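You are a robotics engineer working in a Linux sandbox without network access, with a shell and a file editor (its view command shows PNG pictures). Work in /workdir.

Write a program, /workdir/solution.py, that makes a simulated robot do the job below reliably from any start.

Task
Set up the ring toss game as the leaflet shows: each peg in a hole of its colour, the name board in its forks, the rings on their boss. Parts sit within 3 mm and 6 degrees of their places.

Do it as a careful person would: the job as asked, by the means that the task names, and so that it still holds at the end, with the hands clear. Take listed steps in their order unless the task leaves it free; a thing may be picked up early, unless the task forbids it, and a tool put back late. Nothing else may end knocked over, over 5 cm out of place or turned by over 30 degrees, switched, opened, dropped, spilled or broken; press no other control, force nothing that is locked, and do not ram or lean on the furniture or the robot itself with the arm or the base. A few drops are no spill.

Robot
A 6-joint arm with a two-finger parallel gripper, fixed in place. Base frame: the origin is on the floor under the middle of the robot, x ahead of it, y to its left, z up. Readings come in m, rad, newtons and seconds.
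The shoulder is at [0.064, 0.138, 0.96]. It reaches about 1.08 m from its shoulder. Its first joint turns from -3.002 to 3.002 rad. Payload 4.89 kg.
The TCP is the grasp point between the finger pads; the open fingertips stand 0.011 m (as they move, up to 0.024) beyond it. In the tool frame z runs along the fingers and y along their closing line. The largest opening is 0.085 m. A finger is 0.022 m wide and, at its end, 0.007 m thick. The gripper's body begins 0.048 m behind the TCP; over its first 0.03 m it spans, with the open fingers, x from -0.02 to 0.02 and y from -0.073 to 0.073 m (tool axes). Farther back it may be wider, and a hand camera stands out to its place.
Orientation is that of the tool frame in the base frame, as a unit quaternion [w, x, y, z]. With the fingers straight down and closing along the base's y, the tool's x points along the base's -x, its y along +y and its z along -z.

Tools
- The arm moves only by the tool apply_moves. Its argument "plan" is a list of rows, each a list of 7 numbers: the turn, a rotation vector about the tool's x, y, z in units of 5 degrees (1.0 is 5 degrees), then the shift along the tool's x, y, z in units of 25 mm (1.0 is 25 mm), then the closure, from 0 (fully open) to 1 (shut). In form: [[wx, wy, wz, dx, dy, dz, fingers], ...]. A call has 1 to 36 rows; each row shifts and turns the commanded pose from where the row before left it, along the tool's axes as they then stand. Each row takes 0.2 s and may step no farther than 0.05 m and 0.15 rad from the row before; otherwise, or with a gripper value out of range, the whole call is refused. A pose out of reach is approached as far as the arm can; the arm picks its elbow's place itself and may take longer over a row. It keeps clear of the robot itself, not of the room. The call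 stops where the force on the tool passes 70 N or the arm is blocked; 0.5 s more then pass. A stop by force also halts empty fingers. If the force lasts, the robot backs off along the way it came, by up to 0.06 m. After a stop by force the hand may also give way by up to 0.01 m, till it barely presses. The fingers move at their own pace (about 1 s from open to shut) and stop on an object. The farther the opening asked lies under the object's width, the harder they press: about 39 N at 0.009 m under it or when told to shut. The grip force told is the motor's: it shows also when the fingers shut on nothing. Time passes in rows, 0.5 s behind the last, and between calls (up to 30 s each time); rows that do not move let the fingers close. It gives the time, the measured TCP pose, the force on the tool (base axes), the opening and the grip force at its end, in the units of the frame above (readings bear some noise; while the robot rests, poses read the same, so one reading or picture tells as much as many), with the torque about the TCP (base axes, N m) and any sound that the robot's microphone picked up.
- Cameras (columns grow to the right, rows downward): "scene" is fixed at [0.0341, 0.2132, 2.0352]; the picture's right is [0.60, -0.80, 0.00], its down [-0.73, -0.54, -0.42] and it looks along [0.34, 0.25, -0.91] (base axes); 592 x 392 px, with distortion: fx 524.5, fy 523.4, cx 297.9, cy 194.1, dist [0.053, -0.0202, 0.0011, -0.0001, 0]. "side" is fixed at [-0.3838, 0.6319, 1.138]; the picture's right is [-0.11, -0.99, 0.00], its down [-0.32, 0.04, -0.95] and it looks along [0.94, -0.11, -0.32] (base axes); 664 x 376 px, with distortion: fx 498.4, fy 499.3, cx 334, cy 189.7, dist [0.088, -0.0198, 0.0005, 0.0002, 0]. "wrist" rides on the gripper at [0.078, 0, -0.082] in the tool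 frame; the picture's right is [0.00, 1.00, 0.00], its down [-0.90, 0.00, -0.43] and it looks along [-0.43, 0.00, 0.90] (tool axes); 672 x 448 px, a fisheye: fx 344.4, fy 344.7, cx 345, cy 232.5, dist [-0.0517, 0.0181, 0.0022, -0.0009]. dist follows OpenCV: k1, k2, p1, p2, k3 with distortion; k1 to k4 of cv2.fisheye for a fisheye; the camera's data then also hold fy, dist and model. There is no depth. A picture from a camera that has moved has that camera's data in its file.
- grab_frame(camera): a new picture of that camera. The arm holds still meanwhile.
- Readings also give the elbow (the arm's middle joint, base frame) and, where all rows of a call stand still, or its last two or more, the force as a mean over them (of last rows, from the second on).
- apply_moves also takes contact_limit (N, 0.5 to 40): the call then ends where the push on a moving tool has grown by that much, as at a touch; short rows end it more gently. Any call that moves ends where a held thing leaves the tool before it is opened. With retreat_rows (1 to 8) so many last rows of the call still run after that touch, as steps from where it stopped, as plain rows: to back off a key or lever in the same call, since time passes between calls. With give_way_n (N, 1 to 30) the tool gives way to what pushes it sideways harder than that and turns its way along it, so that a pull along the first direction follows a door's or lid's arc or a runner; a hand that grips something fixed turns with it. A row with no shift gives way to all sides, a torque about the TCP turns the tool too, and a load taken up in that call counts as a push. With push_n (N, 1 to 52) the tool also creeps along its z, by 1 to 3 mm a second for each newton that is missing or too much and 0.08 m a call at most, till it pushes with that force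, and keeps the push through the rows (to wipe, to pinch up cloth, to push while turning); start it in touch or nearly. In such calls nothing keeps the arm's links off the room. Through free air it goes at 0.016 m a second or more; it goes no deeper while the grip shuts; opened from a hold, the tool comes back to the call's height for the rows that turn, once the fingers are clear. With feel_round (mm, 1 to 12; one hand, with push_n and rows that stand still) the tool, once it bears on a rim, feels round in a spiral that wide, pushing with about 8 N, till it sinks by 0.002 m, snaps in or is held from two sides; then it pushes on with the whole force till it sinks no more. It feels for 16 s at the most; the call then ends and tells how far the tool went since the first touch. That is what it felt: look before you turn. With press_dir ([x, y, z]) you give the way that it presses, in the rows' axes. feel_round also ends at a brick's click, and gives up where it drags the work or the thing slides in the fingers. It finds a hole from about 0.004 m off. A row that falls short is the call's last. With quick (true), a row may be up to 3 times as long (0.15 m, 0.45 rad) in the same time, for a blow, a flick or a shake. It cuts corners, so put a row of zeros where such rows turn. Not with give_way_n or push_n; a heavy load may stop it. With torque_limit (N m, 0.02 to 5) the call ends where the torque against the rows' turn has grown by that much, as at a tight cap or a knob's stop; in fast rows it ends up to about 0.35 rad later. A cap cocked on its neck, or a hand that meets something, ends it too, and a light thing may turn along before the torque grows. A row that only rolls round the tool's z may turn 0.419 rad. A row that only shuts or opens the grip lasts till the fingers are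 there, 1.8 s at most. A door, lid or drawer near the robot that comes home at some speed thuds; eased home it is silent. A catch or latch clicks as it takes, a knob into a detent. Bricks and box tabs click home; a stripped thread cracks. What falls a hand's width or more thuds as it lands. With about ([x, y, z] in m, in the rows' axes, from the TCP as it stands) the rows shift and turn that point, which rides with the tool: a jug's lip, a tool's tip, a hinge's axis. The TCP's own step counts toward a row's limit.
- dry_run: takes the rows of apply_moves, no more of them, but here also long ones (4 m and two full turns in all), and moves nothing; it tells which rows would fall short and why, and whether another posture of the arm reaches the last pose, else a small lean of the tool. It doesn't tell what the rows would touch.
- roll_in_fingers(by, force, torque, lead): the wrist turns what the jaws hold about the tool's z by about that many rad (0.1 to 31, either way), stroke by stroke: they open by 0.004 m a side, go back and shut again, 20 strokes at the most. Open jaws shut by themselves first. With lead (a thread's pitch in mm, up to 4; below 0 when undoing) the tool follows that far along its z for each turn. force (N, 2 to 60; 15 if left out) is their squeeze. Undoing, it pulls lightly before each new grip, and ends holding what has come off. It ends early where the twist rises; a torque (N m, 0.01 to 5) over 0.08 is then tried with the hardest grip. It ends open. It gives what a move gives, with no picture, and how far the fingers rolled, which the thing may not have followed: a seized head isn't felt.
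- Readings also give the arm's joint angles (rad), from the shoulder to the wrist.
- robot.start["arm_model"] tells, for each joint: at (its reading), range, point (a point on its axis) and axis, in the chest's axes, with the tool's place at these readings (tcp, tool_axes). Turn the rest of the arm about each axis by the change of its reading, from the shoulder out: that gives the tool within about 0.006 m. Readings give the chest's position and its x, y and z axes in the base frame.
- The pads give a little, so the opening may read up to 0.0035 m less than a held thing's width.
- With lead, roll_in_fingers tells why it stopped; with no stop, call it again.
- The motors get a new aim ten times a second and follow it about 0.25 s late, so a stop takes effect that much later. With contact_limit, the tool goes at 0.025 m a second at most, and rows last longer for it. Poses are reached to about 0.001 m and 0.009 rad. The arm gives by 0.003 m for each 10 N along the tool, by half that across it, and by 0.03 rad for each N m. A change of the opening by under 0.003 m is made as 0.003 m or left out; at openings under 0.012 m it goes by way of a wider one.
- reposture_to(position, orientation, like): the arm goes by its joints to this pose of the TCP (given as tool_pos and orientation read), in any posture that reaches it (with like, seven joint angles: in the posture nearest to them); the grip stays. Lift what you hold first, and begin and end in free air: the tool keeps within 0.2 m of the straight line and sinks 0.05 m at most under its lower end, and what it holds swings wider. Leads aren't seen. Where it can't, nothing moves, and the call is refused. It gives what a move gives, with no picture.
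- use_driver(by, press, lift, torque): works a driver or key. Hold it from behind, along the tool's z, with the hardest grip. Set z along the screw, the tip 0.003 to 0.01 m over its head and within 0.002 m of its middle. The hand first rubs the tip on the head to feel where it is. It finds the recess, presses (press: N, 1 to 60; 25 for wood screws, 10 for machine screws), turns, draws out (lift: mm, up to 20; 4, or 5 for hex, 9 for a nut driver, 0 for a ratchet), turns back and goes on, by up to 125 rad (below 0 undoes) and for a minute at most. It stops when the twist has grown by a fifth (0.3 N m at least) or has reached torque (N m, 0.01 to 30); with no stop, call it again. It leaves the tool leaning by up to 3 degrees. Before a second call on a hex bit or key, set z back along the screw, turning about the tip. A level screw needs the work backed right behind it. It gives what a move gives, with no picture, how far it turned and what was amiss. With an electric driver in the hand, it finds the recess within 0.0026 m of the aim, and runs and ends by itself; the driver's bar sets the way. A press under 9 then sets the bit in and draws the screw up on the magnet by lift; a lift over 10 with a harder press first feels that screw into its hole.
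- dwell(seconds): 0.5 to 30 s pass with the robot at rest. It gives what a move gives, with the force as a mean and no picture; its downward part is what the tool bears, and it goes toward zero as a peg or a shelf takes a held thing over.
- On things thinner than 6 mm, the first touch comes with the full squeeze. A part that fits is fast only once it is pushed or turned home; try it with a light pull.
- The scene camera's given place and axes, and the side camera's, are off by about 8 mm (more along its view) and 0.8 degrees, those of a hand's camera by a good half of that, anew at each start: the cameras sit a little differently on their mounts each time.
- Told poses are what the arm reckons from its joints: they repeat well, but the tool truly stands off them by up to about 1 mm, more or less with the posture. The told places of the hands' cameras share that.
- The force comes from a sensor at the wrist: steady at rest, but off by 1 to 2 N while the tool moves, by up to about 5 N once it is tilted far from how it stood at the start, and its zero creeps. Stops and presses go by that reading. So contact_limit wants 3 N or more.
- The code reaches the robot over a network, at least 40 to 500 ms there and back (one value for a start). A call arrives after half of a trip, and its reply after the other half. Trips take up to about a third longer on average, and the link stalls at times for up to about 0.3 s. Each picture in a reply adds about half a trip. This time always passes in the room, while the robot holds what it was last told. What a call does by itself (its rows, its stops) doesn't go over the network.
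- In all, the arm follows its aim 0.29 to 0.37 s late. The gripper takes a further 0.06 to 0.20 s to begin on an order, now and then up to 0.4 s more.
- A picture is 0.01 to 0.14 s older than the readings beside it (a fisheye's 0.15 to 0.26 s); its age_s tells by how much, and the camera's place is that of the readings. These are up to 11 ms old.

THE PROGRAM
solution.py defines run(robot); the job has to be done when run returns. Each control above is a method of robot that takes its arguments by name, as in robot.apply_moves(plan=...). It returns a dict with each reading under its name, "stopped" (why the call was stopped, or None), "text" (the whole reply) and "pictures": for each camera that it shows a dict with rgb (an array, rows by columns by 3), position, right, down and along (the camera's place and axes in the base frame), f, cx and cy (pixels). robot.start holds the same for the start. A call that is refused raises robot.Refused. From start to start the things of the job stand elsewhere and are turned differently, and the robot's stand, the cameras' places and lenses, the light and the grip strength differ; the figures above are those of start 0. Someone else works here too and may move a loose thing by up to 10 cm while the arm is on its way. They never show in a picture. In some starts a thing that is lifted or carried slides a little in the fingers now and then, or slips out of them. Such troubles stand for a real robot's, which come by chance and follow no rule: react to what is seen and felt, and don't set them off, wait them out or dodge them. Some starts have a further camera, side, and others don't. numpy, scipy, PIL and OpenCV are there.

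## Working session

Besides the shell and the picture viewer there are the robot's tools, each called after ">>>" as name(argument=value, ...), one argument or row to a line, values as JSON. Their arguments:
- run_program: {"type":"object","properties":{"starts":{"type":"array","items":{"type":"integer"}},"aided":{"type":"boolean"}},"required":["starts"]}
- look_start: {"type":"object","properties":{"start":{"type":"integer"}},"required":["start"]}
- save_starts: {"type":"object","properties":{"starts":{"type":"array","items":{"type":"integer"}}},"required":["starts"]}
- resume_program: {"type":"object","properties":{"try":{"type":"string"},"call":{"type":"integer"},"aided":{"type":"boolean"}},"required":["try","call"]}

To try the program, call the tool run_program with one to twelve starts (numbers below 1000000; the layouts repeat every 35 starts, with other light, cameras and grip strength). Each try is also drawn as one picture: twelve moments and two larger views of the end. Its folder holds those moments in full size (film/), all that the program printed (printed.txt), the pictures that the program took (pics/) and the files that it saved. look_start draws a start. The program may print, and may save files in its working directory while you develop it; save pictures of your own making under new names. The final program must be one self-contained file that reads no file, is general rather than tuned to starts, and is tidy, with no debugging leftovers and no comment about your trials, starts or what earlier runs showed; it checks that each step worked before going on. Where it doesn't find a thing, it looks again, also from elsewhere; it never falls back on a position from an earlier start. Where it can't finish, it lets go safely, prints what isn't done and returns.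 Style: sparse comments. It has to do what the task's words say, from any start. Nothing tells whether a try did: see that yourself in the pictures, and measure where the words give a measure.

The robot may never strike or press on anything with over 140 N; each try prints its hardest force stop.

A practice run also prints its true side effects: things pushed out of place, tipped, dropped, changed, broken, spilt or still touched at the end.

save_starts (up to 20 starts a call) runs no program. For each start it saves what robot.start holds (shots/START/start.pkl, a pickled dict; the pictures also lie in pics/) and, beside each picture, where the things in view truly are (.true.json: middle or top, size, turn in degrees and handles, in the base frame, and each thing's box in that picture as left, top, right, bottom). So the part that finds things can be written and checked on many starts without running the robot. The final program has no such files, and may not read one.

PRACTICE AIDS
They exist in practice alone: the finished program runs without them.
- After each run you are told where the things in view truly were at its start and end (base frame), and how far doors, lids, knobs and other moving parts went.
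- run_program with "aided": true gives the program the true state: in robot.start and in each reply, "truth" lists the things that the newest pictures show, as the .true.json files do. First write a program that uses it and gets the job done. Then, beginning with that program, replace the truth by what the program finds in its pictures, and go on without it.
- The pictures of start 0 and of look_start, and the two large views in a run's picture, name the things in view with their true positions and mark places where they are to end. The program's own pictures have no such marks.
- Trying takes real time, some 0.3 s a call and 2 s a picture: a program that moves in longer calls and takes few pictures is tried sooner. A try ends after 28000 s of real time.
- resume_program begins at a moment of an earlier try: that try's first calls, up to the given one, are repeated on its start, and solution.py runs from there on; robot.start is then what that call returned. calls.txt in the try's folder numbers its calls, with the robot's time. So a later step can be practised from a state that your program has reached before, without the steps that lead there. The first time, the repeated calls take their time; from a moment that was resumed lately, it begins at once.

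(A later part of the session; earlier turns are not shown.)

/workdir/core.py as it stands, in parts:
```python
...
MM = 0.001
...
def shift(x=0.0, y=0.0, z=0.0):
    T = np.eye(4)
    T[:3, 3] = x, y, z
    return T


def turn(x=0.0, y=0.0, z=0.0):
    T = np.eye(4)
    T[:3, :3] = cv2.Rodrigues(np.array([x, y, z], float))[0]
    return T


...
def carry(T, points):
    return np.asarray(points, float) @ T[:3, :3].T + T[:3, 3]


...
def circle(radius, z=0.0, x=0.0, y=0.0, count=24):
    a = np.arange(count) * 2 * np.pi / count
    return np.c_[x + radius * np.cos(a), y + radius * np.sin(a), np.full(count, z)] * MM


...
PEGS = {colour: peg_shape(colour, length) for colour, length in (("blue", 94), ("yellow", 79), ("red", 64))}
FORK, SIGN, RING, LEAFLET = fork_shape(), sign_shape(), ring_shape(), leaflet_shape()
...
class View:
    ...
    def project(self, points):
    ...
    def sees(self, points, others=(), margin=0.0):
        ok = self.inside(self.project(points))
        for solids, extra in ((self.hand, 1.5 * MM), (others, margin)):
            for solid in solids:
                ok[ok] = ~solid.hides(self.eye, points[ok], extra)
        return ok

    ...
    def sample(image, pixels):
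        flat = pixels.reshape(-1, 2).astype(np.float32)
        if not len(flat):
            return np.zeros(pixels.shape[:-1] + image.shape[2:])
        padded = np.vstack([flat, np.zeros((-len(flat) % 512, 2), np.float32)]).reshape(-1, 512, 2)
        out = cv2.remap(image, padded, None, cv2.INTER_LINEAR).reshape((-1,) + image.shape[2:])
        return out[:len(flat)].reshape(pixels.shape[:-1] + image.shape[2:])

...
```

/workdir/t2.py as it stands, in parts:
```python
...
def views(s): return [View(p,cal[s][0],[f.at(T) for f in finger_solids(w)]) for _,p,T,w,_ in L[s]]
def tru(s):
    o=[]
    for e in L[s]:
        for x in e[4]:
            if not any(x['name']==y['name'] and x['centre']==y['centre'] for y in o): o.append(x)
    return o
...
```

View /workdir/v/a.png

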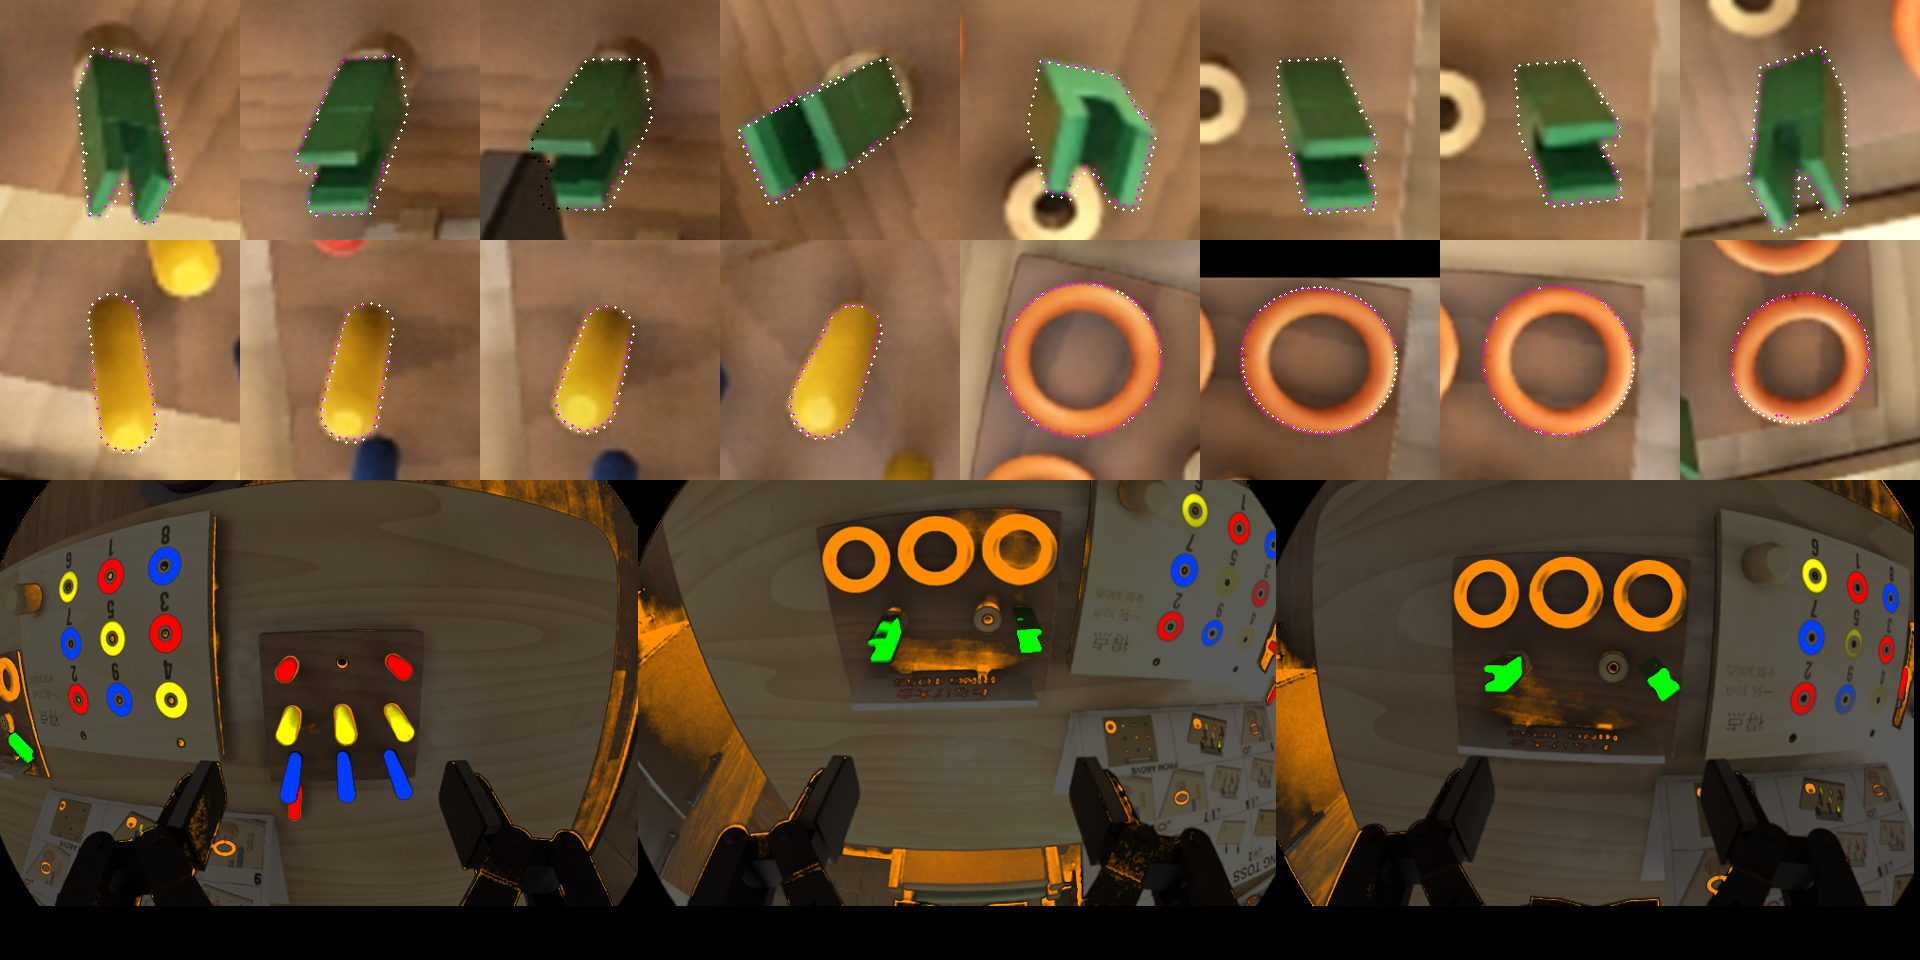

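```bash
cd /workdir; cat > t3.py <<'E'
from t2 import *
SH={'blue':PEGS['blue'],'yell':PEGS['yellow'],'red ':PEGS['red'],'gree':FORK,'oran':RING,'name':SIGN}
def hsv(x): return cv2.cvtColor((x[None]/255).astype(np.float32),cv2.COLOR_RGB2HSV)[0]
for s in L:
    V=views(s); B=cal[s][1]; D={}
    g=carry(B,np.array([(x,y,24) for x in (-72,2,80) for y in (-46,26,100)])*MM)
    wood=np.array([np.median(v.sample(v.rgb,v.project(g)),0) for v in V[:6]]); w=np.median(wood,0)
    gain=np.array([215,200,150])/w; gain/=gain[1]
    for v in V[6:]:
        lab={}; allm=np.zeros(v.rgb.shape[:2],np.uint8)
        for x in tru(s):
            k=x['name'][:4]
            if k not in SH: continue
            m=np.zeros_like(allm)
            if x['tilt']: cv2.circle(allm,tuple(v.project(np.array(x['centre'])).astype(int).tolist()),50,1,-1); continue
            T=shift(*x['centre'][:2],x['foot_top_z'][0])@turn(z=np.radians(x['yaw']))
            if not v.sees(carry(T,SH[k].core)).all() or np.linalg.norm(v.eye-T[:3,3])>0.42: continue
            if k=='oran': cv2.polylines(m,[v.project(carry(T,circle(29.5,6))).astype(np.int32)],True,1,11)
            else:
                for _,p in SH[k].pieces: cv2.fillConvexPoly(m,cv2.convexHull(v.project(carry(T,p)).astype(np.int32)),1)
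            lab.setdefault(k,[]).append(m); allm|=m
        cnt=sum(cv2.dilate(m,np.ones((5,5))) for k in lab for m in lab[k])
        for k in lab:
            for m in lab[k]: D.setdefault(k,[]).append(v.rgb[(cv2.erode(m,np.ones((5,5)))>0)&(cnt==1)])
        free=cv2.dilate(allm,np.ones((9,9)))==0
        for k,xr,yr,z in (('tray',(0.22,0.42),(-0.03,0.11),0.008),('rack',(-0.33,-0.23),(0,0.08),0.022),('tabl',(-0.5,0.5),(-0.19,-0.15),0),('tab2',(0.26,0.5),(0.22,0.3),0),('leaf',(-0.2,0.2),(0.21,0.25),0.05)):
            P=carry(B,np.c_[np.random.uniform(*xr,2000),np.random.uniform(*yr,2000),np.full(2000,z)]); P=P[v.sees(P)&(np.linalg.norm(P-v.eye,axis=1)<0.42)]; uv=v.project(P).astype(int)
            D.setdefault(k,[]).append(v.rgb[uv[:,1],uv[:,0]][free[uv[:,1],uv[:,0]]])
    print(s,'wood',w,wood[:,1].min(),wood[:,1].max())
    o=[]
    for k in ['red ','oran','yell','gree','name','leaf','tray','rack','tabl','tab2']:
        if k not in D: continue
        h=hsv(np.vstack(D[k])*gain); h[:,0]=(h[:,0]+60)%360-60; p=np.percentile(h,[4,50,96],axis=0)
        o.append('%s H%d/%d/%d S%d/%d/%d V%d/%d/%d'%(k,*p[:,0],*p[:,1]*100,*p[:,2]*100))
    print('   ',' | '.join(o))
E
python3 t3.py
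```

```text
1 wood [235.6 219.6 176. ] 209.34375 224.38477
    red  H6/8/12 S61/79/85 V49/80/93 | oran H20/25/30 S62/73/81 V73/91/99 | yell H38/44/54 S55/85/92 V48/78/98 | gree H73/122/136 S41/54/75 V13/32/61 | name H19/34/46 S12/32/53 V38/55/93 | leaf H34/39/44 S13/18/48 V44/73/78 | tray H26/28/32 S40/52/60 V32/46/61 | rack H27/28/29 S43/52/58 V41/51/66 | tabl H35/37/38 S39/42/46 V67/73/78 | tab2 H35/37/39 S27/35/42 V66/73/78
21 wood [233.  214.6 179.1] 194.75586 226.95703
    red  H4/7/10 S65/83/90 V27/52/83 | oran H20/24/27 S69/73/82 V67/91/99 | yell H39/44/53 S67/87/92 V47/75/97 | gree H76/120/137 S45/55/73 V12/28/54 | name H20/38/57 S12/32/55 V37/57/97 | leaf H38/47/53 S13/17/44 V38/75/87 | tray H27/30/34 S37/50/63 V29/45/68 | rack H29/31/33 S35/47/54 V41/49/58 | tabl H37/40/42 S38/42/47 V67/74/83 | tab2 H38/41/44 S26/34/41 V71/77/82
27 wood [243.1 222.8 172.9] 212.92383 233.04688
    red  H6/8/12 S62/82/87 V60/82/93 | oran H20/24/27 S70/74/83 V75/94/98 | yell H37/42/53 S70/88/94 V49/81/98 | gree H54/114/134 S42/56/70 V15/31/57 | name H20/34/50 S10/34/56 V42/60/98 | leaf H36/40/45 S14/30/50 V50/81/90 | tray H26/29/32 S41/52/63 V35/48/64 | rack H26/28/30 S42/51/57 V44/55/68 | tabl H35/38/40 S39/44/48 V74/81/86 | tab2 H36/39/42 S25/36/43 V80/86/92
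31 wood [225.2 213.2 168.1] 192.78125 229.98438
    red  H6/7/9 S58/82/87 V47/73/91 | oran H20/23/27 S68/74/84 V67/85/101 | yell H38/44/52 S67/87/92 V49/79/94 | gree H81/122/137 S44/54/76 V14/29/56 | name H15/35/47 S10/30/63 V36/57/92 | leaf H33/41/47 S11/14/47 V47/78/90 | tray H25/28/31 S37/49/61 V33/45/67 | rack H27/29/30 S37/47/54 V40/49/57 | tabl H35/38/41 S36/41/47 V67/75/93 | tab2 H35/38/41 S29/37/44 V66/73/87
34 wood [240.8 224.2 177.4] 209.75195 236.21094
    red  H6/7/10 S65/84/89 V46/71/95 | oran H19/23/27 S70/76/85 V72/90/95 | yell H36/40/50 S71/89/93 V47/75/99 | gree H78/105/133 S41/57/72 V14/28/56 | name H16/37/46 S12/31/61 V43/68/94 | leaf H21/40/44 S13/31/73 V54/82/96 | tray H26/28/39 S30/49/58 V40/54/89 | rack H26/27/29 S40/49/56 V45/59/72 | tabl H26/32/40 S11/44/63 V12/56/92 | tab2 H36/39/41 S31/38/44 V72/85/89
8 wood [254.7 254.4 219.7] 254.1875 255.0
    red  H7/9/14 S64/84/90 V51/89/107 | oran H19/24/33 S68/77/86 V89/107/107 | yell H35/42/54 S57/87/93 V66/104/107 | gree H56/106/126 S43/57/69 V18/36/70 | name H19/33/41 S19/45/65 V49/77/107 | leaf H34/37/42 S26/42/56 V68/104/107 | tray H26/28/31 S51/58/69 V45/61/96 | rack H26/27/28 S48/58/63 V61/71/86 | tabl H29/35/42 S44/51/58 V50/97/107 | tab2 H34/36/41 S42/48/53 V91/99/107
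```

```bash
cd /workdir; ls; cat build.sh; wc -l src/*; cat src/a_geom.py src/b1_model.py src/b2_view.py
```

```text
ba0.py
base.py
build.sh
cal.pkl
cam.py
core.py
ds.py
e1.py
e2.py
e3.py
e4.py
m0.npy
m1.py
m2.py
mont.py
pics
runs
shots
solution.py
src
start0
t1.py
t2.py
t3.py
tr.py
v
viz.py
cat src/a_geom.py src/b*.py src/c*.py > core.py
  117 src/a_geom.py
  103 src/b1_model.py
  102 src/b2_view.py
  162 src/b3_fit.py
  172 src/b4_find.py
  138 src/c_arm.py
  794 total
"""Sets up the ring toss game in the leaflet's order: forks, name board, pegs, rings."""
import itertools

import cv2
import numpy as np
from scipy.optimize import least_squares
from scipy.spatial.transform import Rotation

MM = 0.001
UP = np.array([0.0, 0.0, 1.0])


# ---------------------------------------------------------------- geometry

def shift(x=0.0, y=0.0, z=0.0):
    T = np.eye(4)
    T[:3, 3] = x, y, z
    return T


def turn(x=0.0, y=0.0, z=0.0):
    T = np.eye(4)
    T[:3, :3] = cv2.Rodrigues(np.array([x, y, z], float))[0]
    return T


def frame(origin, axes):
    T = shift(*origin)
    u, _, vt = np.linalg.svd(axes)
    T[:3, :3] = u @ vt
    return T


def invert(T):
    out = np.eye(4)
    out[:3, :3] = T[:3, :3].T
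    out[:3, 3] = -T[:3, 3] @ T[:3, :3]
    return out


def carry(T, points):
    return np.asarray(points, float) @ T[:3, :3].T + T[:3, 3]


def rotvec(R):
    return Rotation.from_matrix(R[:3, :3]).as_rotvec()


def heading(T):
    return np.arctan2(T[1, 0], T[0, 0])


def lean(T):
    return np.arccos(np.clip(T[2, 2], -1, 1))


def distance(A, B):
    return np.linalg.norm(A[:3, 3] - B[:3, 3])


def at_height(T, z):
    return shift(z=z - T[2, 3]) @ T


def lift(T, dz):
    return shift(z=dz) @ T


def hand_down(point, yaw):
    """Tool pose with the fingers straight down and the camera's side facing yaw."""
    return shift(*point) @ turn(z=yaw) @ turn(x=np.pi)


def unit(v):
    return v / (np.linalg.norm(v, axis=-1, keepdims=True) + 1e-12)


class Solid:
    """A box, or an upright cylinder inside that box, between two corners given in mm."""

    def __init__(self, low, high, round_=False, pose=None):
        self.low, self.high, self.round = low, high, round_
        self.half = (np.array(high) - np.array(low)) * MM / 2
        self.pose = np.eye(4) if pose is None else pose
        self.centre = self.pose @ shift(*(np.array(high) + np.array(low)) * MM / 2)

    def at(self, T):
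        return Solid(self.low, self.high, self.round, T @ self.pose)

    def gap(self, points):
        q = np.abs(carry(invert(self.centre), points))
        if self.round:
            q = np.stack([np.hypot(q[:, 0], q[:, 1]), q[:, 2]], 1) - self.half[1:]
        else:
            q = q - self.half

    def hides(self, eye, points, margin=0.0):
        back = invert(self.centre)
        o = carry(back, eye)
        d = carry(back, points) - o + 1e-12
        a, b = (-self.half - margin - o) / d, (self.half + margin - o) / d
        enter, leave = np.minimum(a, b).max(1), np.maximum(a, b).min(1)
        return (enter < leave) & (enter < 1) & (leave > 0)

    def corners(self):
        return carry(self.centre, self.half * list(itertools.product((-1, 1), repeat=3)))

    def surface(self, step):
        grid = np.meshgrid(*[np.linspace(-1, 1, int(np.ceil(2 * h / step)) + 1) for h in self.half])
        q = np.stack(grid, -1).reshape(-1, 3)
        q = q[np.abs(q).max(1) > 0.999]
        if self.round:
            q[:, :2] = unit(q[:, :2]) * np.abs(q[:, :2]).max(1, keepdims=True)
        return carry(self.centre, q * self.half)


# ---------------------------------------------------------------- the game's parts (mm)

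def circle(radius, z=0.0, x=0.0, y=0.0, count=24):
    a = np.arange(count) * 2 * np.pi / count
    return np.c_[x + radius * np.cos(a), y + radius * np.sin(a), np.full(count, z)] * MM


class Shape:
    """A kind of thing: solids for collisions, and coloured convex pieces for its outline."""

    def __init__(self, name, solids, pieces, core=(), girth=0.0):
        self.name, self.solids, self.pieces = name, solids, pieces
        self.colour = pieces[0][0]
        self.core, self.girth = np.array(core, float) * MM, girth * MM
        self.skin = np.vstack([s.surface(4 * MM if len(core) else 0.05) for s in solids])

    def at(self, T):
        return [s.at(T) for s in self.solids]


TENON = 14 * MM
BOARD_TOP = 24 * MM
HOLES = [(("yellow", "blue", "red")[(col - row) % 3], -110 + 75 * col, 62 - 72 * row)
         for row in range(3) for col in range(3)]
FORK_HOLES = [(-115, 112), (45, 112)]
BOSS = (120, -82)
SLOT_FLOOR = 51.5


def peg_shape(colour, length):
    body = np.vstack([circle(8, 14), circle(8, length - 5), circle(7, length - 2), circle(4.8, length)])
    solids = [Solid((-8, -8, 14), (8, 8, length), True), Solid((-5, -5, 0), (5, 5, 14), True)]
    core = [(0, 0, z) for z in ((14 + length) / 2, *np.linspace(20, length - 7, 4))]
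    shape = Shape(colour + " peg", solids, [(colour, body)], core, 8)
    shape.length = length * MM
    return shape


def fork_shape():
    stem = Solid((-10, -11, 14), (10, 11, SLOT_FLOOR))
    prongs = [Solid((-10, -11, SLOT_FLOOR - 1), (10, -4.5, 75)), Solid((-10, 4.5, SLOT_FLOOR - 1), (10, 11, 75))]
    solids = [Solid((-10, -11, 14), (10, 11, 75)), Solid((-5, -5, 0), (5, 5, 14), True)]
    core = [(0, 0, z) for z in (40, 21, 30, 50, 58)]
    shape = Shape("fork post", solids, [("green", s.corners()) for s in [stem, *prongs]], core, 10)
    shape.length = 75 * MM
    return shape


def sign_shape():
    solids = [Solid((-100, -4, 12), (100, 4, 60)), Solid((-69, -4, 0), (69, 4, 13))]
    core = [(0, 0, 36)] + [(x, 0, z) for x in (-92, -72, 72, 92) for z in (22, 54)]
    return Shape("name board", solids, [("white", s.corners()) for s in solids], core, 4)


def ring_shape():
    body = np.vstack([circle(29.5 + 6 * np.cos(a), 6 + 6 * np.sin(a), count=40) for a in np.linspace(-1.2, 1.2, 7)])
    return Shape("ring", [Solid((-35.5, -35.5, 0), (35.5, 35.5, 12), True)], [("orange", body)],
                 circle(29.5, 6, count=10) / MM, 6)


def leaflet_shape():
    sheet = Solid((-210, 0, 0), (210, 2, 297), pose=turn(x=-np.pi / 6))
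    return Shape("leaflet", [sheet, Solid((-210, 0, 0), (210, 180, 2))], [("white", sheet.corners())])


def slab_shape(name, solid, *others):
    return Shape(name, [solid, *others], [("brown", solid.corners())])


PEGS = {colour: peg_shape(colour, length) for colour, length in (("blue", 94), ("yellow", 79), ("red", 64))}
FORK, SIGN, RING, LEAFLET = fork_shape(), sign_shape(), ring_shape(), leaflet_shape()
BOARD = Shape("board",
              [Solid((-160, -135, 0), (160, 135, 24)),
               Solid((BOSS[0] - 22, BOSS[1] - 22, 24), (BOSS[0] + 22, BOSS[1] + 22, 68), True)],
              [(colour, circle(21, 24, x, y, 40)) for colour, x, y in HOLES])
RACK = slab_shape("rack", Solid((-80, -80, 0), (80, 80, 22)))
TRAY = slab_shape("tray", Solid((-123, -113, 0), (123, 110, 8)),
                  *[Solid((x - 13, -13, 8), (x + 13, 13, 22), True) for x in (-50, 50)],
                  *[Solid((x - 9, 63, 8), (x + 9, 87, 18)) for x in (-45, 45)])


# ---------------------------------------------------------------- the hand (tool frame)

LENS = np.array([0.078, 0.0, -0.082])


def finger_reach(opening):
    """How far the fingertips stand beyond the TCP."""
    return np.sqrt(0.057 ** 2 - (opening / 2 - 0.005) ** 2) - 0.0325


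def finger_solids(opening):
    h, tip = opening / 2 / MM, finger_reach(opening) / MM
    wide = max(h + 33, 52)
    one = [((-11, h, tip - 10), (11, h + 7.5, tip)), ((-11, h, tip - 38), (11, h + 11.5, tip - 10)),
           ((-18, h, -50), (18, h + 34, tip - 38)), ((-14, h, -62), (14, wide, -36))]
    return [Solid(low, high, pose=turn(z=a)) for a in (0, np.pi) for low, high in one]


HAND_BODY = [Solid((-20, -73, -90), (20, 73, -48)), Solid((-42, -42, -150), (42, 42, -62), True),
             Solid((35, -22, -125), (104, 22, -66))]


# ---------------------------------------------------------------- pictures

def ramp(x, a, b):
    return np.clip((x - a) / (b - a), 0, 1)


# hue from, hue to (degrees), least saturation, the channel mix that is high on this colour
PAINTS = {"red": (-20, 11, 0.45, (1, -1, 0)), "orange": (14, 36, 0.60, (1, -0.3, -0.7)),
          "yellow": (38, 68, 0.58, (0.3, 0.7, -1)), "green": (95, 175, 0.33, (-1, 1, 0)),
          "blue": (195, 250, 0.30, (-1, 0, 1))}


class View:
    def __init__(self, picture, mount=None, hand=()):
        self.rgb = np.asarray(picture["rgb"], np.float32)
        self.told = frame(picture["position"], np.c_[picture["right"], picture["down"], picture["along"]])
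        self.focal = np.array([picture["f"], picture.get("fy", picture["f"])])
        self.middle = np.array([picture["cx"], picture["cy"]])
        self.k = np.r_[picture.get("dist", ()), np.zeros(5)]
        self.fisheye = picture.get("model") == "fisheye"
        self.hand = list(hand)
        self.maps = {}
        self.remount(np.eye(4) if mount is None else mount)

    def remount(self, mount):
        self.pose = self.told @ mount
        self.eye = self.pose[:3, 3]

    def project(self, points):
        q, k = (points - self.eye) @ self.pose[:3, :3], self.k
        r = np.hypot(q[..., 0], q[..., 1]) + 1e-12
        if self.fisheye:
            t = np.minimum(np.arctan2(r, q[..., 2]), 1.5)
            s = t * t
            xy = q[..., :2] * (t * (1 + s * (k[0] + s * (k[1] + s * (k[2] + s * k[3])))) / r)[..., None]
        else:
            depth = np.maximum(q[..., 2], r / 1.2)
            x, y = q[..., 0] / depth, q[..., 1] / depth
            s = x * x + y * y
            g = 1 + s * (k[0] + s * (k[1] + s * k[4]))
            xy = np.stack([x * g + 2 * k[2] * x * y + k[3] * (s + 2 * x * x),
                           y * g + k[2] * (s + 2 * y * y) + 2 * k[3] * x * y], -1)
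        return xy * self.focal + self.middle

    def rays(self, pixels):
        xy = (np.asarray(pixels, float) - self.middle) / self.focal
        if self.fisheye:
            xy = cv2.fisheye.undistortPoints(xy[:, None], np.eye(3), self.k[:4])
        else:
            xy = cv2.undistortPoints(xy[:, None], np.eye(3), self.k[:5])
        return unit(np.c_[xy[:, 0], np.ones(len(xy))]) @ self.pose[:3, :3].T

    def inside(self, pixels, border=4):
        height, width = self.rgb.shape[:2]
        u, v = pixels[..., 0], pixels[..., 1]
        ok = (u > border) & (v > border) & (u < width - 1 - border) & (v < height - 1 - border)
        return ok & (np.linalg.norm((pixels - self.middle) / self.focal, axis=-1) < 0.93)

    def sees(self, points, others=(), margin=0.0):
        ok = self.inside(self.project(points))
        for solids, extra in ((self.hand, 1.5 * MM), (others, margin)):
            for solid in solids:
                ok[ok] = ~solid.hides(self.eye, points[ok], extra)
        return ok

    @staticmethod
    def sample(image, pixels):
        flat = pixels.reshape(-1, 2).astype(np.float32)
        if not len(flat):
            return np.zeros(pixels.shape[:-1] + image.shape[2:])
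        padded = np.vstack([flat, np.zeros((-len(flat) % 512, 2), np.float32)]).reshape(-1, 512, 2)
        out = cv2.remap(image, padded, None, cv2.INTER_LINEAR).reshape((-1,) + image.shape[2:])
        return out[:len(flat)].reshape(pixels.shape[:-1] + image.shape[2:])

    def map(self, kind, colour=None):
        if (kind, colour) not in self.maps:
            self.maps[kind, colour] = getattr(self, "make_" + kind)(colour).astype(np.float32)
        return self.maps[kind, colour]

    def make_hsv(self, _):
        return cv2.cvtColor(cv2.GaussianBlur(self.rgb, (0, 0), 0.7) / 255, cv2.COLOR_RGB2HSV)

    def make_paint(self, colour):
        """From 0 to 1, how surely each pixel has this colour."""
        hue, saturation, value = cv2.split(self.map("hsv"))
        low, high, least, _ = PAINTS[colour]
        hue = (hue + 60) % 360 - 60
        return (ramp(hue, low - 3, low + 3) * ramp(hue, high + 3, high - 3)
                * ramp(saturation, least - 0.07, least + 0.07) * ramp(value, 0.06, 0.12))

    def make_contrast(self, colour):
        return cv2.GaussianBlur(self.rgb @ np.array(PAINTS[colour][3], np.float32), (0, 0), 0.6)

    def make_depth(self, colour):
        """How many pixels deep each pixel lies in a patch of this colour."""
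        mask = cv2.morphologyEx((self.map("paint", colour) > 0.5).astype(np.uint8), cv2.MORPH_CLOSE, np.ones((3, 3)))
        return cv2.distanceTransform(mask, cv2.DIST_L2, 5)

    def make_painted(self, _):
        return cv2.dilate(np.max([self.map("paint", colour) for colour in PAINTS], 0), np.ones((3, 3)))
```

```bash
cd /workdir; cat src/b3_fit.py src/b4_find.py
```

```text
# ---------------------------------------------------------------- fitting outlines

def outline(view, shape, T, spacing):
    """Points on the shape's outline (own frame), their outward normals in the picture, and their colours."""
    hulls = []
    for _, vertices in shape.pieces:
        pixels = view.project(carry(T, vertices))
        order = cv2.convexHull(pixels.astype(np.float32), returnPoints=False)[:, 0]
        hulls.append((vertices[order], pixels[order]))
    points, normals, colours = [], [], []
    for (colour, _), (vertices, pixels) in zip(shape.pieces, hulls):
        run = np.r_[0, np.cumsum(np.linalg.norm(np.roll(pixels, -1, 0) - pixels, axis=1))]
        at = np.arange(spacing / 2, run[-1], spacing)
        i = np.searchsorted(run, at) - 1
        along = np.roll(vertices, -1, 0)[i] - vertices[i]
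        p = vertices[i] + along * ((at - run[i]) / (run[i + 1] - run[i]))[:, None]
        uv = view.project(carry(T, p))
        tangent = unit(view.project(carry(T, p + 1e-4 * unit(along))) - uv)
        n = np.c_[tangent[:, 1], -tangent[:, 0]]
        keep = np.ones(len(p), bool)
        for _, other in hulls:
            if other is not pixels and shape is not BOARD:
                side = unit(np.roll(other, -1, 0) - other)
                offset = (uv + 2 * n)[:, None] - other
                keep &= (offset[..., 0] * side[:, 1] - offset[..., 1] * side[:, 0]).max(1) > 0
        points.append(p[keep])
        normals.append(n[keep])
        colours += [colour] * keep.sum()
    return np.vstack(points), np.vstack(normals), np.array(colours)


def edge_strength(view, colour, line):
    """Along each line of half-pixel steps, how strongly the colour ends there."""
    level = view.sample(view.map("contrast", colour), line)
    paint = view.sample(view.map("paint", colour), line)
    drop = level[:, 4:-6] - level[:, 6:-4]
    within, beyond = np.maximum(paint[:, :-10], paint[:, 2:-8]), np.minimum(paint[:, 10:], paint[:, 8:-2])
    return drop, drop * (within > 0.4) * (beyond < 0.6) * (drop > 3)


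class Edges:
    """The colour edges that one view shows near a shape's outline."""

    def __init__(self, view, shape, T, reach, others=(), spacing=3.0):
        self.view = view
        points, normals, colours = outline(view, shape, T, spacing)
        seen = view.sees(carry(T, points), others)
        points, normals, colours = points[seen], normals[seen], colours[seen]
        pixels = view.project(carry(T, points))
        steps = np.arange(-reach - 3, reach + 3.1, 0.5)
        offsets = np.full(len(points), np.nan)
        for colour in set(colours):
            rows = np.flatnonzero(colours == colour)
            drop, strength = edge_strength(view, colour, pixels[rows, None] + steps[:, None] * normals[rows, None])
            peak = (drop[:, 1:-1] >= drop[:, :-2]) & (drop[:, 1:-1] > drop[:, 2:])
            rating = strength[:, 1:-1] * peak / (1 + (steps[6:-6] / reach) ** 2)
            best, row = rating.argmax(1), np.arange(len(rows))
            a, b, c = (drop[row, best + i] for i in range(3))
            fine = 0.25 * (a - c) / np.minimum(a - 2 * b + c, -1e-6)
            offsets[rows] = np.where(rating[row, best] > 0, steps[6 + best] + fine, np.nan)
        found = np.isfinite(offsets)
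        self.expected = len(points)
        self.points, self.normals, self.offsets = points[found], normals[found], offsets[found]
        self.pixels = pixels[found] + self.offsets[:, None] * self.normals

    def misses(self, T):
        return ((self.view.project(carry(T, self.points)) - self.pixels) * self.normals).sum(1)


FREE = (0, 1, 2, 3, 4, 5)
UPRIGHT = (0, 1, 2, 5)
SLIDING = (0, 1, 5)


def nudge(T, pivot, motion):
    """T shifted and turned about a point of its own, along the base axes."""
    centre = carry(T, pivot)
    return shift(*centre + motion[:3]) @ turn(*motion[3:]) @ shift(*-centre) @ T


def solve(residuals, count, scale, damping, rounds=6):
    """Robust damped Gauss-Newton from zero."""
    x = np.zeros(count)
    for _ in range(rounds):
        r = residuals(x)
        J = np.stack([(residuals(x + 1e-5 * e) - r) / 1e-5 for e in np.eye(count)], 1)
        w = 1 / (1 + (r / scale) ** 2)
        x -= np.linalg.solve((J.T * w) @ J + np.diag(damping), (J.T * w) @ r + damping * x)
    return x


def fit(views, shape, T, free=FREE, others=(), reaches=(6, 3, 2), stiffness=1.0):
    """Moves the shape till its outline lies on the edges that the views show."""
    pivot = np.vstack([v for _, v in shape.pieces]).mean(0)
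    basis = np.eye(6)[:, list(free)]
    damping = stiffness * np.array([1e5, 1e5, 1e5, 1e2, 1e2, 1e2])[list(free)]
    for reach in reaches:
        found = [e for e in (Edges(v, shape, T, reach, others) for v in views) if len(e.points) > 3]
        if not found:
            break

        def residuals(x):
            moved = nudge(T, pivot, basis @ x)
            return np.concatenate([e.misses(moved) for e in found])

        T = nudge(T, pivot, basis @ solve(residuals, len(free), reach / 3, damping, 3))
    return T


def agreement(views, shape, T, others=(), tolerance=1.2):
    """For each view, how many outline points it should show and how well edges back them."""
    found = [Edges(v, shape, T, 3, others) for v in views]
    backed = [np.exp(-0.5 * (e.offsets / tolerance) ** 2).sum() for e in found]
    return np.array([e.expected for e in found]), np.array(backed)


def quality(views, shape, T, others=(), tolerance=1.2):
    expected, backed = agreement(views, shape, T, others, tolerance)
    return backed.sum() / (expected.sum() + 10)


# ---------------------------------------------------------------- finding the board

def search_board(view, heights, around, span):
    """The board's pose that best matches the coloured discs, and about how many of them it matches."""
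    cell = 5 * MM
    axis = np.arange(-span, span, cell)
    r = np.hypot(*np.mgrid[-7:8, -7:8]) * cell / MM
    disc, halo = (r > 8) & (r < 19), (r > 26) & (r < 34)
    kernel = (disc / disc.sum() - halo / halo.sum()).astype(np.float32)
    best = (0.0, None)
    for z in heights:
        grid = np.stack(np.meshgrid(around[0] + axis, around[1] + axis, [z + BOARD_TOP]), -1)[:, :, 0]
        pixels = view.project(grid)
        maps = {c: np.pad(np.maximum(cv2.filter2D(view.sample(view.map("paint", c), pixels), -1, kernel), 0), 32)
                for c in PEGS}
        if sum(m.max() for m in maps.values()) * 3 < best[0]:
            continue
        for yaw in np.radians(np.arange(0, 360, 3)):
            cells = np.rint(carry(turn(z=yaw), [(x, y, 0) for _, x, y in HOLES]) * MM / cell).astype(int) + 32
            total = sum(maps[c][v:v + len(axis), u:u + len(axis)] for (c, _, _), (u, v, _) in zip(HOLES, cells))
            v, u = np.unravel_index(total.argmax(), total.shape)
            if total[v, u] > best[0]:
                best = (total[v, u], shift(*grid[v, u, :2], z) @ turn(z=yaw))
    return best


def calibrate(sightings, board):
    """The wrist camera's error of place and the board's pose, from the discs' edges in several views."""
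    def unpack(x):
        return shift(*x[:3]) @ turn(*x[3:6]), nudge(board, np.zeros(3), np.r_[x[6:9], 0, 0, x[9]])

    def residuals(x):
        mount, T = unpack(x)
        for edges in sightings:
            edges.view.remount(mount)
        return np.concatenate([edges.misses(T) + x[10] for edges in sightings])

    x = solve(residuals, 11, 3.0, np.r_[[1e4] * 3, [1e4] * 3, [1.0] * 5], 10)
    return (*unpack(x), np.percentile(np.abs(residuals(x)), 85))


# ---------------------------------------------------------------- finding loose parts

def on_disc(view, board, points, colour):
    """Whether each point is seen against one of the board's discs of this colour."""
    if board is None or colour not in PEGS:
        return np.zeros(len(points), bool)
    eye, q = carry(invert(board), view.eye), carry(invert(board), points)
    hit = eye[:2] + (q[:, :2] - eye[:2]) * ((BOARD_TOP - eye[2]) / np.minimum(q[:, 2] - eye[2], -1e-6))[:, None]
    discs = np.array([(x, y) for c, x, y in HOLES if c == colour]) * MM
    return np.linalg.norm(hit[:, None] - discs, axis=2).min(1) < 22.5 * MM


def solidity(views, shape, points, others, board):
    """From 0 to 1, how well each point fits the inside of such a part in all views."""
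    yes, count = np.zeros(len(points)), np.full(len(points), 0.7)
    for view in views:
        pixels = view.project(points)
        radius = shape.girth * view.focal[0] / np.linalg.norm(points - view.eye, axis=1)
        depth = np.minimum(view.sample(view.map("depth", shape.colour), pixels) / (0.8 * radius), 1)
        covered = (depth == 0) & (view.sample(view.map("painted"), pixels) > 0.5)
        tells = view.sees(points, others) & ~covered & ~on_disc(view, board, points, shape.colour)
        yes += tells * depth
        count += tells * np.where(depth > 0, 1, 2)
    return yes / count


def attitudes(shape):
    around = np.radians(np.arange(0, 360, 15))
    if shape is RING:
        return [turn(z=a) @ turn(x=x, y=y) for a in around for x, y in ((0, 0), (0.35, 0), (-0.35, 0), (0, 0.35))]
    if shape is SIGN:
        return [turn(z=a) @ turn(x=x) for a in np.radians(np.arange(0, 360, 5)) for x in (0, -np.pi / 2)]
    return [np.eye(4)] + [turn(z=a) @ turn(y=np.radians(t)) for t in (20, 40, 55, 72, 90) for a in around]


def seeds(views, shape, table, others, board):
    points = []
    for view in views:
        depth = view.map("depth", shape.colour)
        v, u = np.nonzero((depth > 2) & (depth >= cv2.dilate(depth, np.ones((3, 3))) - 0.6))
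        if len(u):
            every = len(u) // 1200 + 1
            rays = view.rays(np.c_[u, v][::every])
            rays = rays[rays[:, 2] < -0.3]
            heights = table + np.arange(shape.girth, 0.115, 3 * MM)
            points.append((view.eye + rays * ((heights[:, None] - view.eye[2]) / rays[:, 2])[..., None]).reshape(-1, 3))
    if not points:
        return np.zeros((0, 3))
    points = np.vstack(points)
    points = points[np.unique(np.rint(points / (3 * MM)), axis=0, return_index=True)[1]]
    rating = solidity(views, shape, points, others, board)
    order = np.argsort(-rating)[:2500]
    return points[order[rating[order] > 0.42]]


def tenon_evidence(views, T, others):
    """How clearly the views show both sides of a tenon where this pose has it."""
    total, count = 0.0, 1.0
    axis = carry(T, [(0, 0, z * MM) for z in (3, 5, 7, 9)])
    for view in views:
        if view.sees(axis, others).all():
            side = np.cross(T[:3, 2], unit(axis[1] - view.eye))
            weight = np.linalg.norm(side) ** 2
            across = np.array([-8, -7, -3, -2, 2, 3, 7, 8])[:, None] * MM * unit(side)
            grey = np.log(view.sample(view.rgb, view.project(axis[:, None] + across)).mean((0, 2)) + 10)
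            out_a, in_a, in_b, out_b = grey.reshape(4, 2).mean(1)
            total += weight * np.clip(min(abs(in_a - out_a), abs(in_b - out_b)) / 0.15, 0, 1)
            count += weight
    return total / count


def slot_evidence(views, T, others):
    """How much darker the fork's slot looks than the faces beside it."""
    faces = [((s, 0, 0), [(10 * s, 0, z) for z in (57, 62, 67)], [(10 * s, 0, z) for z in (35, 40, 45)]) for s in (1, -1)]
    faces.append(((0, 0, 1), [(x, 0, 75) for x in (-3, 0, 3)], [(0, y, 75) for y in (-8.5, 8.5)]))
    total, count = 0.0, 1.0
    for view, (normal, slot, face) in itertools.product(views, faces):
        slot, face = carry(T, np.array(slot) * MM), carry(T, np.array(face) * MM)
        facing = unit(view.eye - slot[1]) @ T[:3, :3] @ normal
        if facing > 0.25 and view.sees(np.vstack([slot, face]), others).all():
            inner, outer = (view.sample(view.rgb, view.project(p))[:, 1].mean() + 5 for p in (slot, face))
            total += facing * np.clip(abs(np.log(outer / inner)) / 0.4, 0, 1)
            count += facing
    return total / count


def merit(views, shape, T, others):
    value = quality(views, shape, T, others, 0.6)
    if shape is FORK:
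        value += 0.15 * slot_evidence(views, T, others)
    if shape not in (RING, SIGN):
        value += 0.1 * tenon_evidence(views, T, others) * (lean(T) > 0.6) + 0.1 * T[2, 2]
    return value


def flipped(shape, T):
    return T @ shift(z=TENON + shape.length) @ turn(x=np.pi)


def level(shape, T):
    """The same pose with a round part's x-axis level, or set upright where it nearly is."""
    pivot = shape.core[0] * (0, 0, 1)
    if lean(T) < 0.06:
        return shift(*carry(T, pivot)) @ turn(z=heading(T)) @ shift(*-pivot)
    if shape in (FORK, SIGN):
        return T
    x = unit(np.cross(UP, T[:3, 2]))
    return frame(T[:3, 3], np.c_[x, np.cross(T[:3, 2], x), T[:3, 2]])


def refine(views, shape, T, others, reaches=(6, 3, 2)):
    T = level(shape, fit(views, shape, T, FREE, others, reaches))
    if lean(T) < 1e-3:
        T = fit(views, shape, T, UPRIGHT, others, (2,))
    return T


def best_variant(views, shape, T, others):
    """Tries the ways round that look alike from afar."""
    ways = [T]
    if shape not in (RING, SIGN):
        ways += [flipped(shape, T)] * bool(lean(T) > 0.6)
    if shape is FORK:
        ways = [way @ turn(z=a) for way in ways for a in np.radians((0, 45, 90, 135))]
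    ways = [refine(views, shape, way, others) for way in ways]
    return max(ways, key=lambda way: merit(views, shape, way, others))


def fill(views, shape, T, others):
    """How much of the part's inside has its colour in the views."""
    points = carry(T, shape.core)
    values = np.concatenate([v.sample(v.map("paint", shape.colour), v.project(points[v.sees(points, others)]))
                             for v in views])
    return values.sum() / (len(values) + 1)


def find(views, shape, table, others=(), board=None, limit=3, known=()):
    """Poses of the parts of this shape that the views show, apart from the known ones."""
    points = seeds(views, shape, table, others, board)
    turns = attitudes(shape)
    arms = np.array([carry(R, shape.core - shape.core[0]) for R in turns])
    cores = points[:, None, None] + arms
    cells, index = np.unique(np.rint(cores.reshape(-1, 3) / (2 * MM)).astype(np.int64) @ (1, 1 << 20, 1 << 40),
                             return_index=True, return_inverse=True)[1:]
    values = solidity(views, shape, cores.reshape(-1, 3)[cells], others, board)[index].reshape(cores.shape[:3])
    rating = (values.mean(2) + values.min(2, initial=1)) / 2 * (cores[..., 2].min(2, initial=9) > table + 2 * MM)
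    found = []

    def rule_out(T):
        taken = np.min([s.gap(cores.reshape(-1, 3)) for s in shape.at(T)], 0).reshape(cores.shape[:3]) < 3 * MM
        rating[taken.mean(2) > 0.5] = 0

    for T in known:
        rule_out(T)
    for _ in range(limit + 8):
        if len(found) == limit or rating.max(initial=0) < 0.3:
            break
        i, j = np.unravel_index(rating.argmax(), rating.shape)
        guess = shift(*points[i]) @ turns[j] @ shift(*-shape.core[0])
        near = sorted(views, key=lambda v: np.linalg.norm(v.eye - points[i]) + (not v.sees(points[i:i + 1])[0]))[:5]
        T = best_variant(near, shape, guess, others)
        expected, backed = agreement(near, shape, T, others)
        good = (backed.sum() > 0.5 * expected.sum() and (backed > np.maximum(0.4 * expected, 10)).sum() > 1
                and fill(near, shape, T, others) > 0.55 and carry(T, shape.skin)[:, 2].min() > table - 5 * MM)
        middle = carry(T, shape.core.mean(0))
        if good and all(np.linalg.norm(carry(K, shape.core.mean(0)) - middle) > 10 * MM for K in [*known, *found]):
            found.append(T)
            rule_out(T)
        rating[(np.linalg.norm(cores - cores[i, j], axis=3).max(2) < 12 * MM)] = 0
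    return found
```

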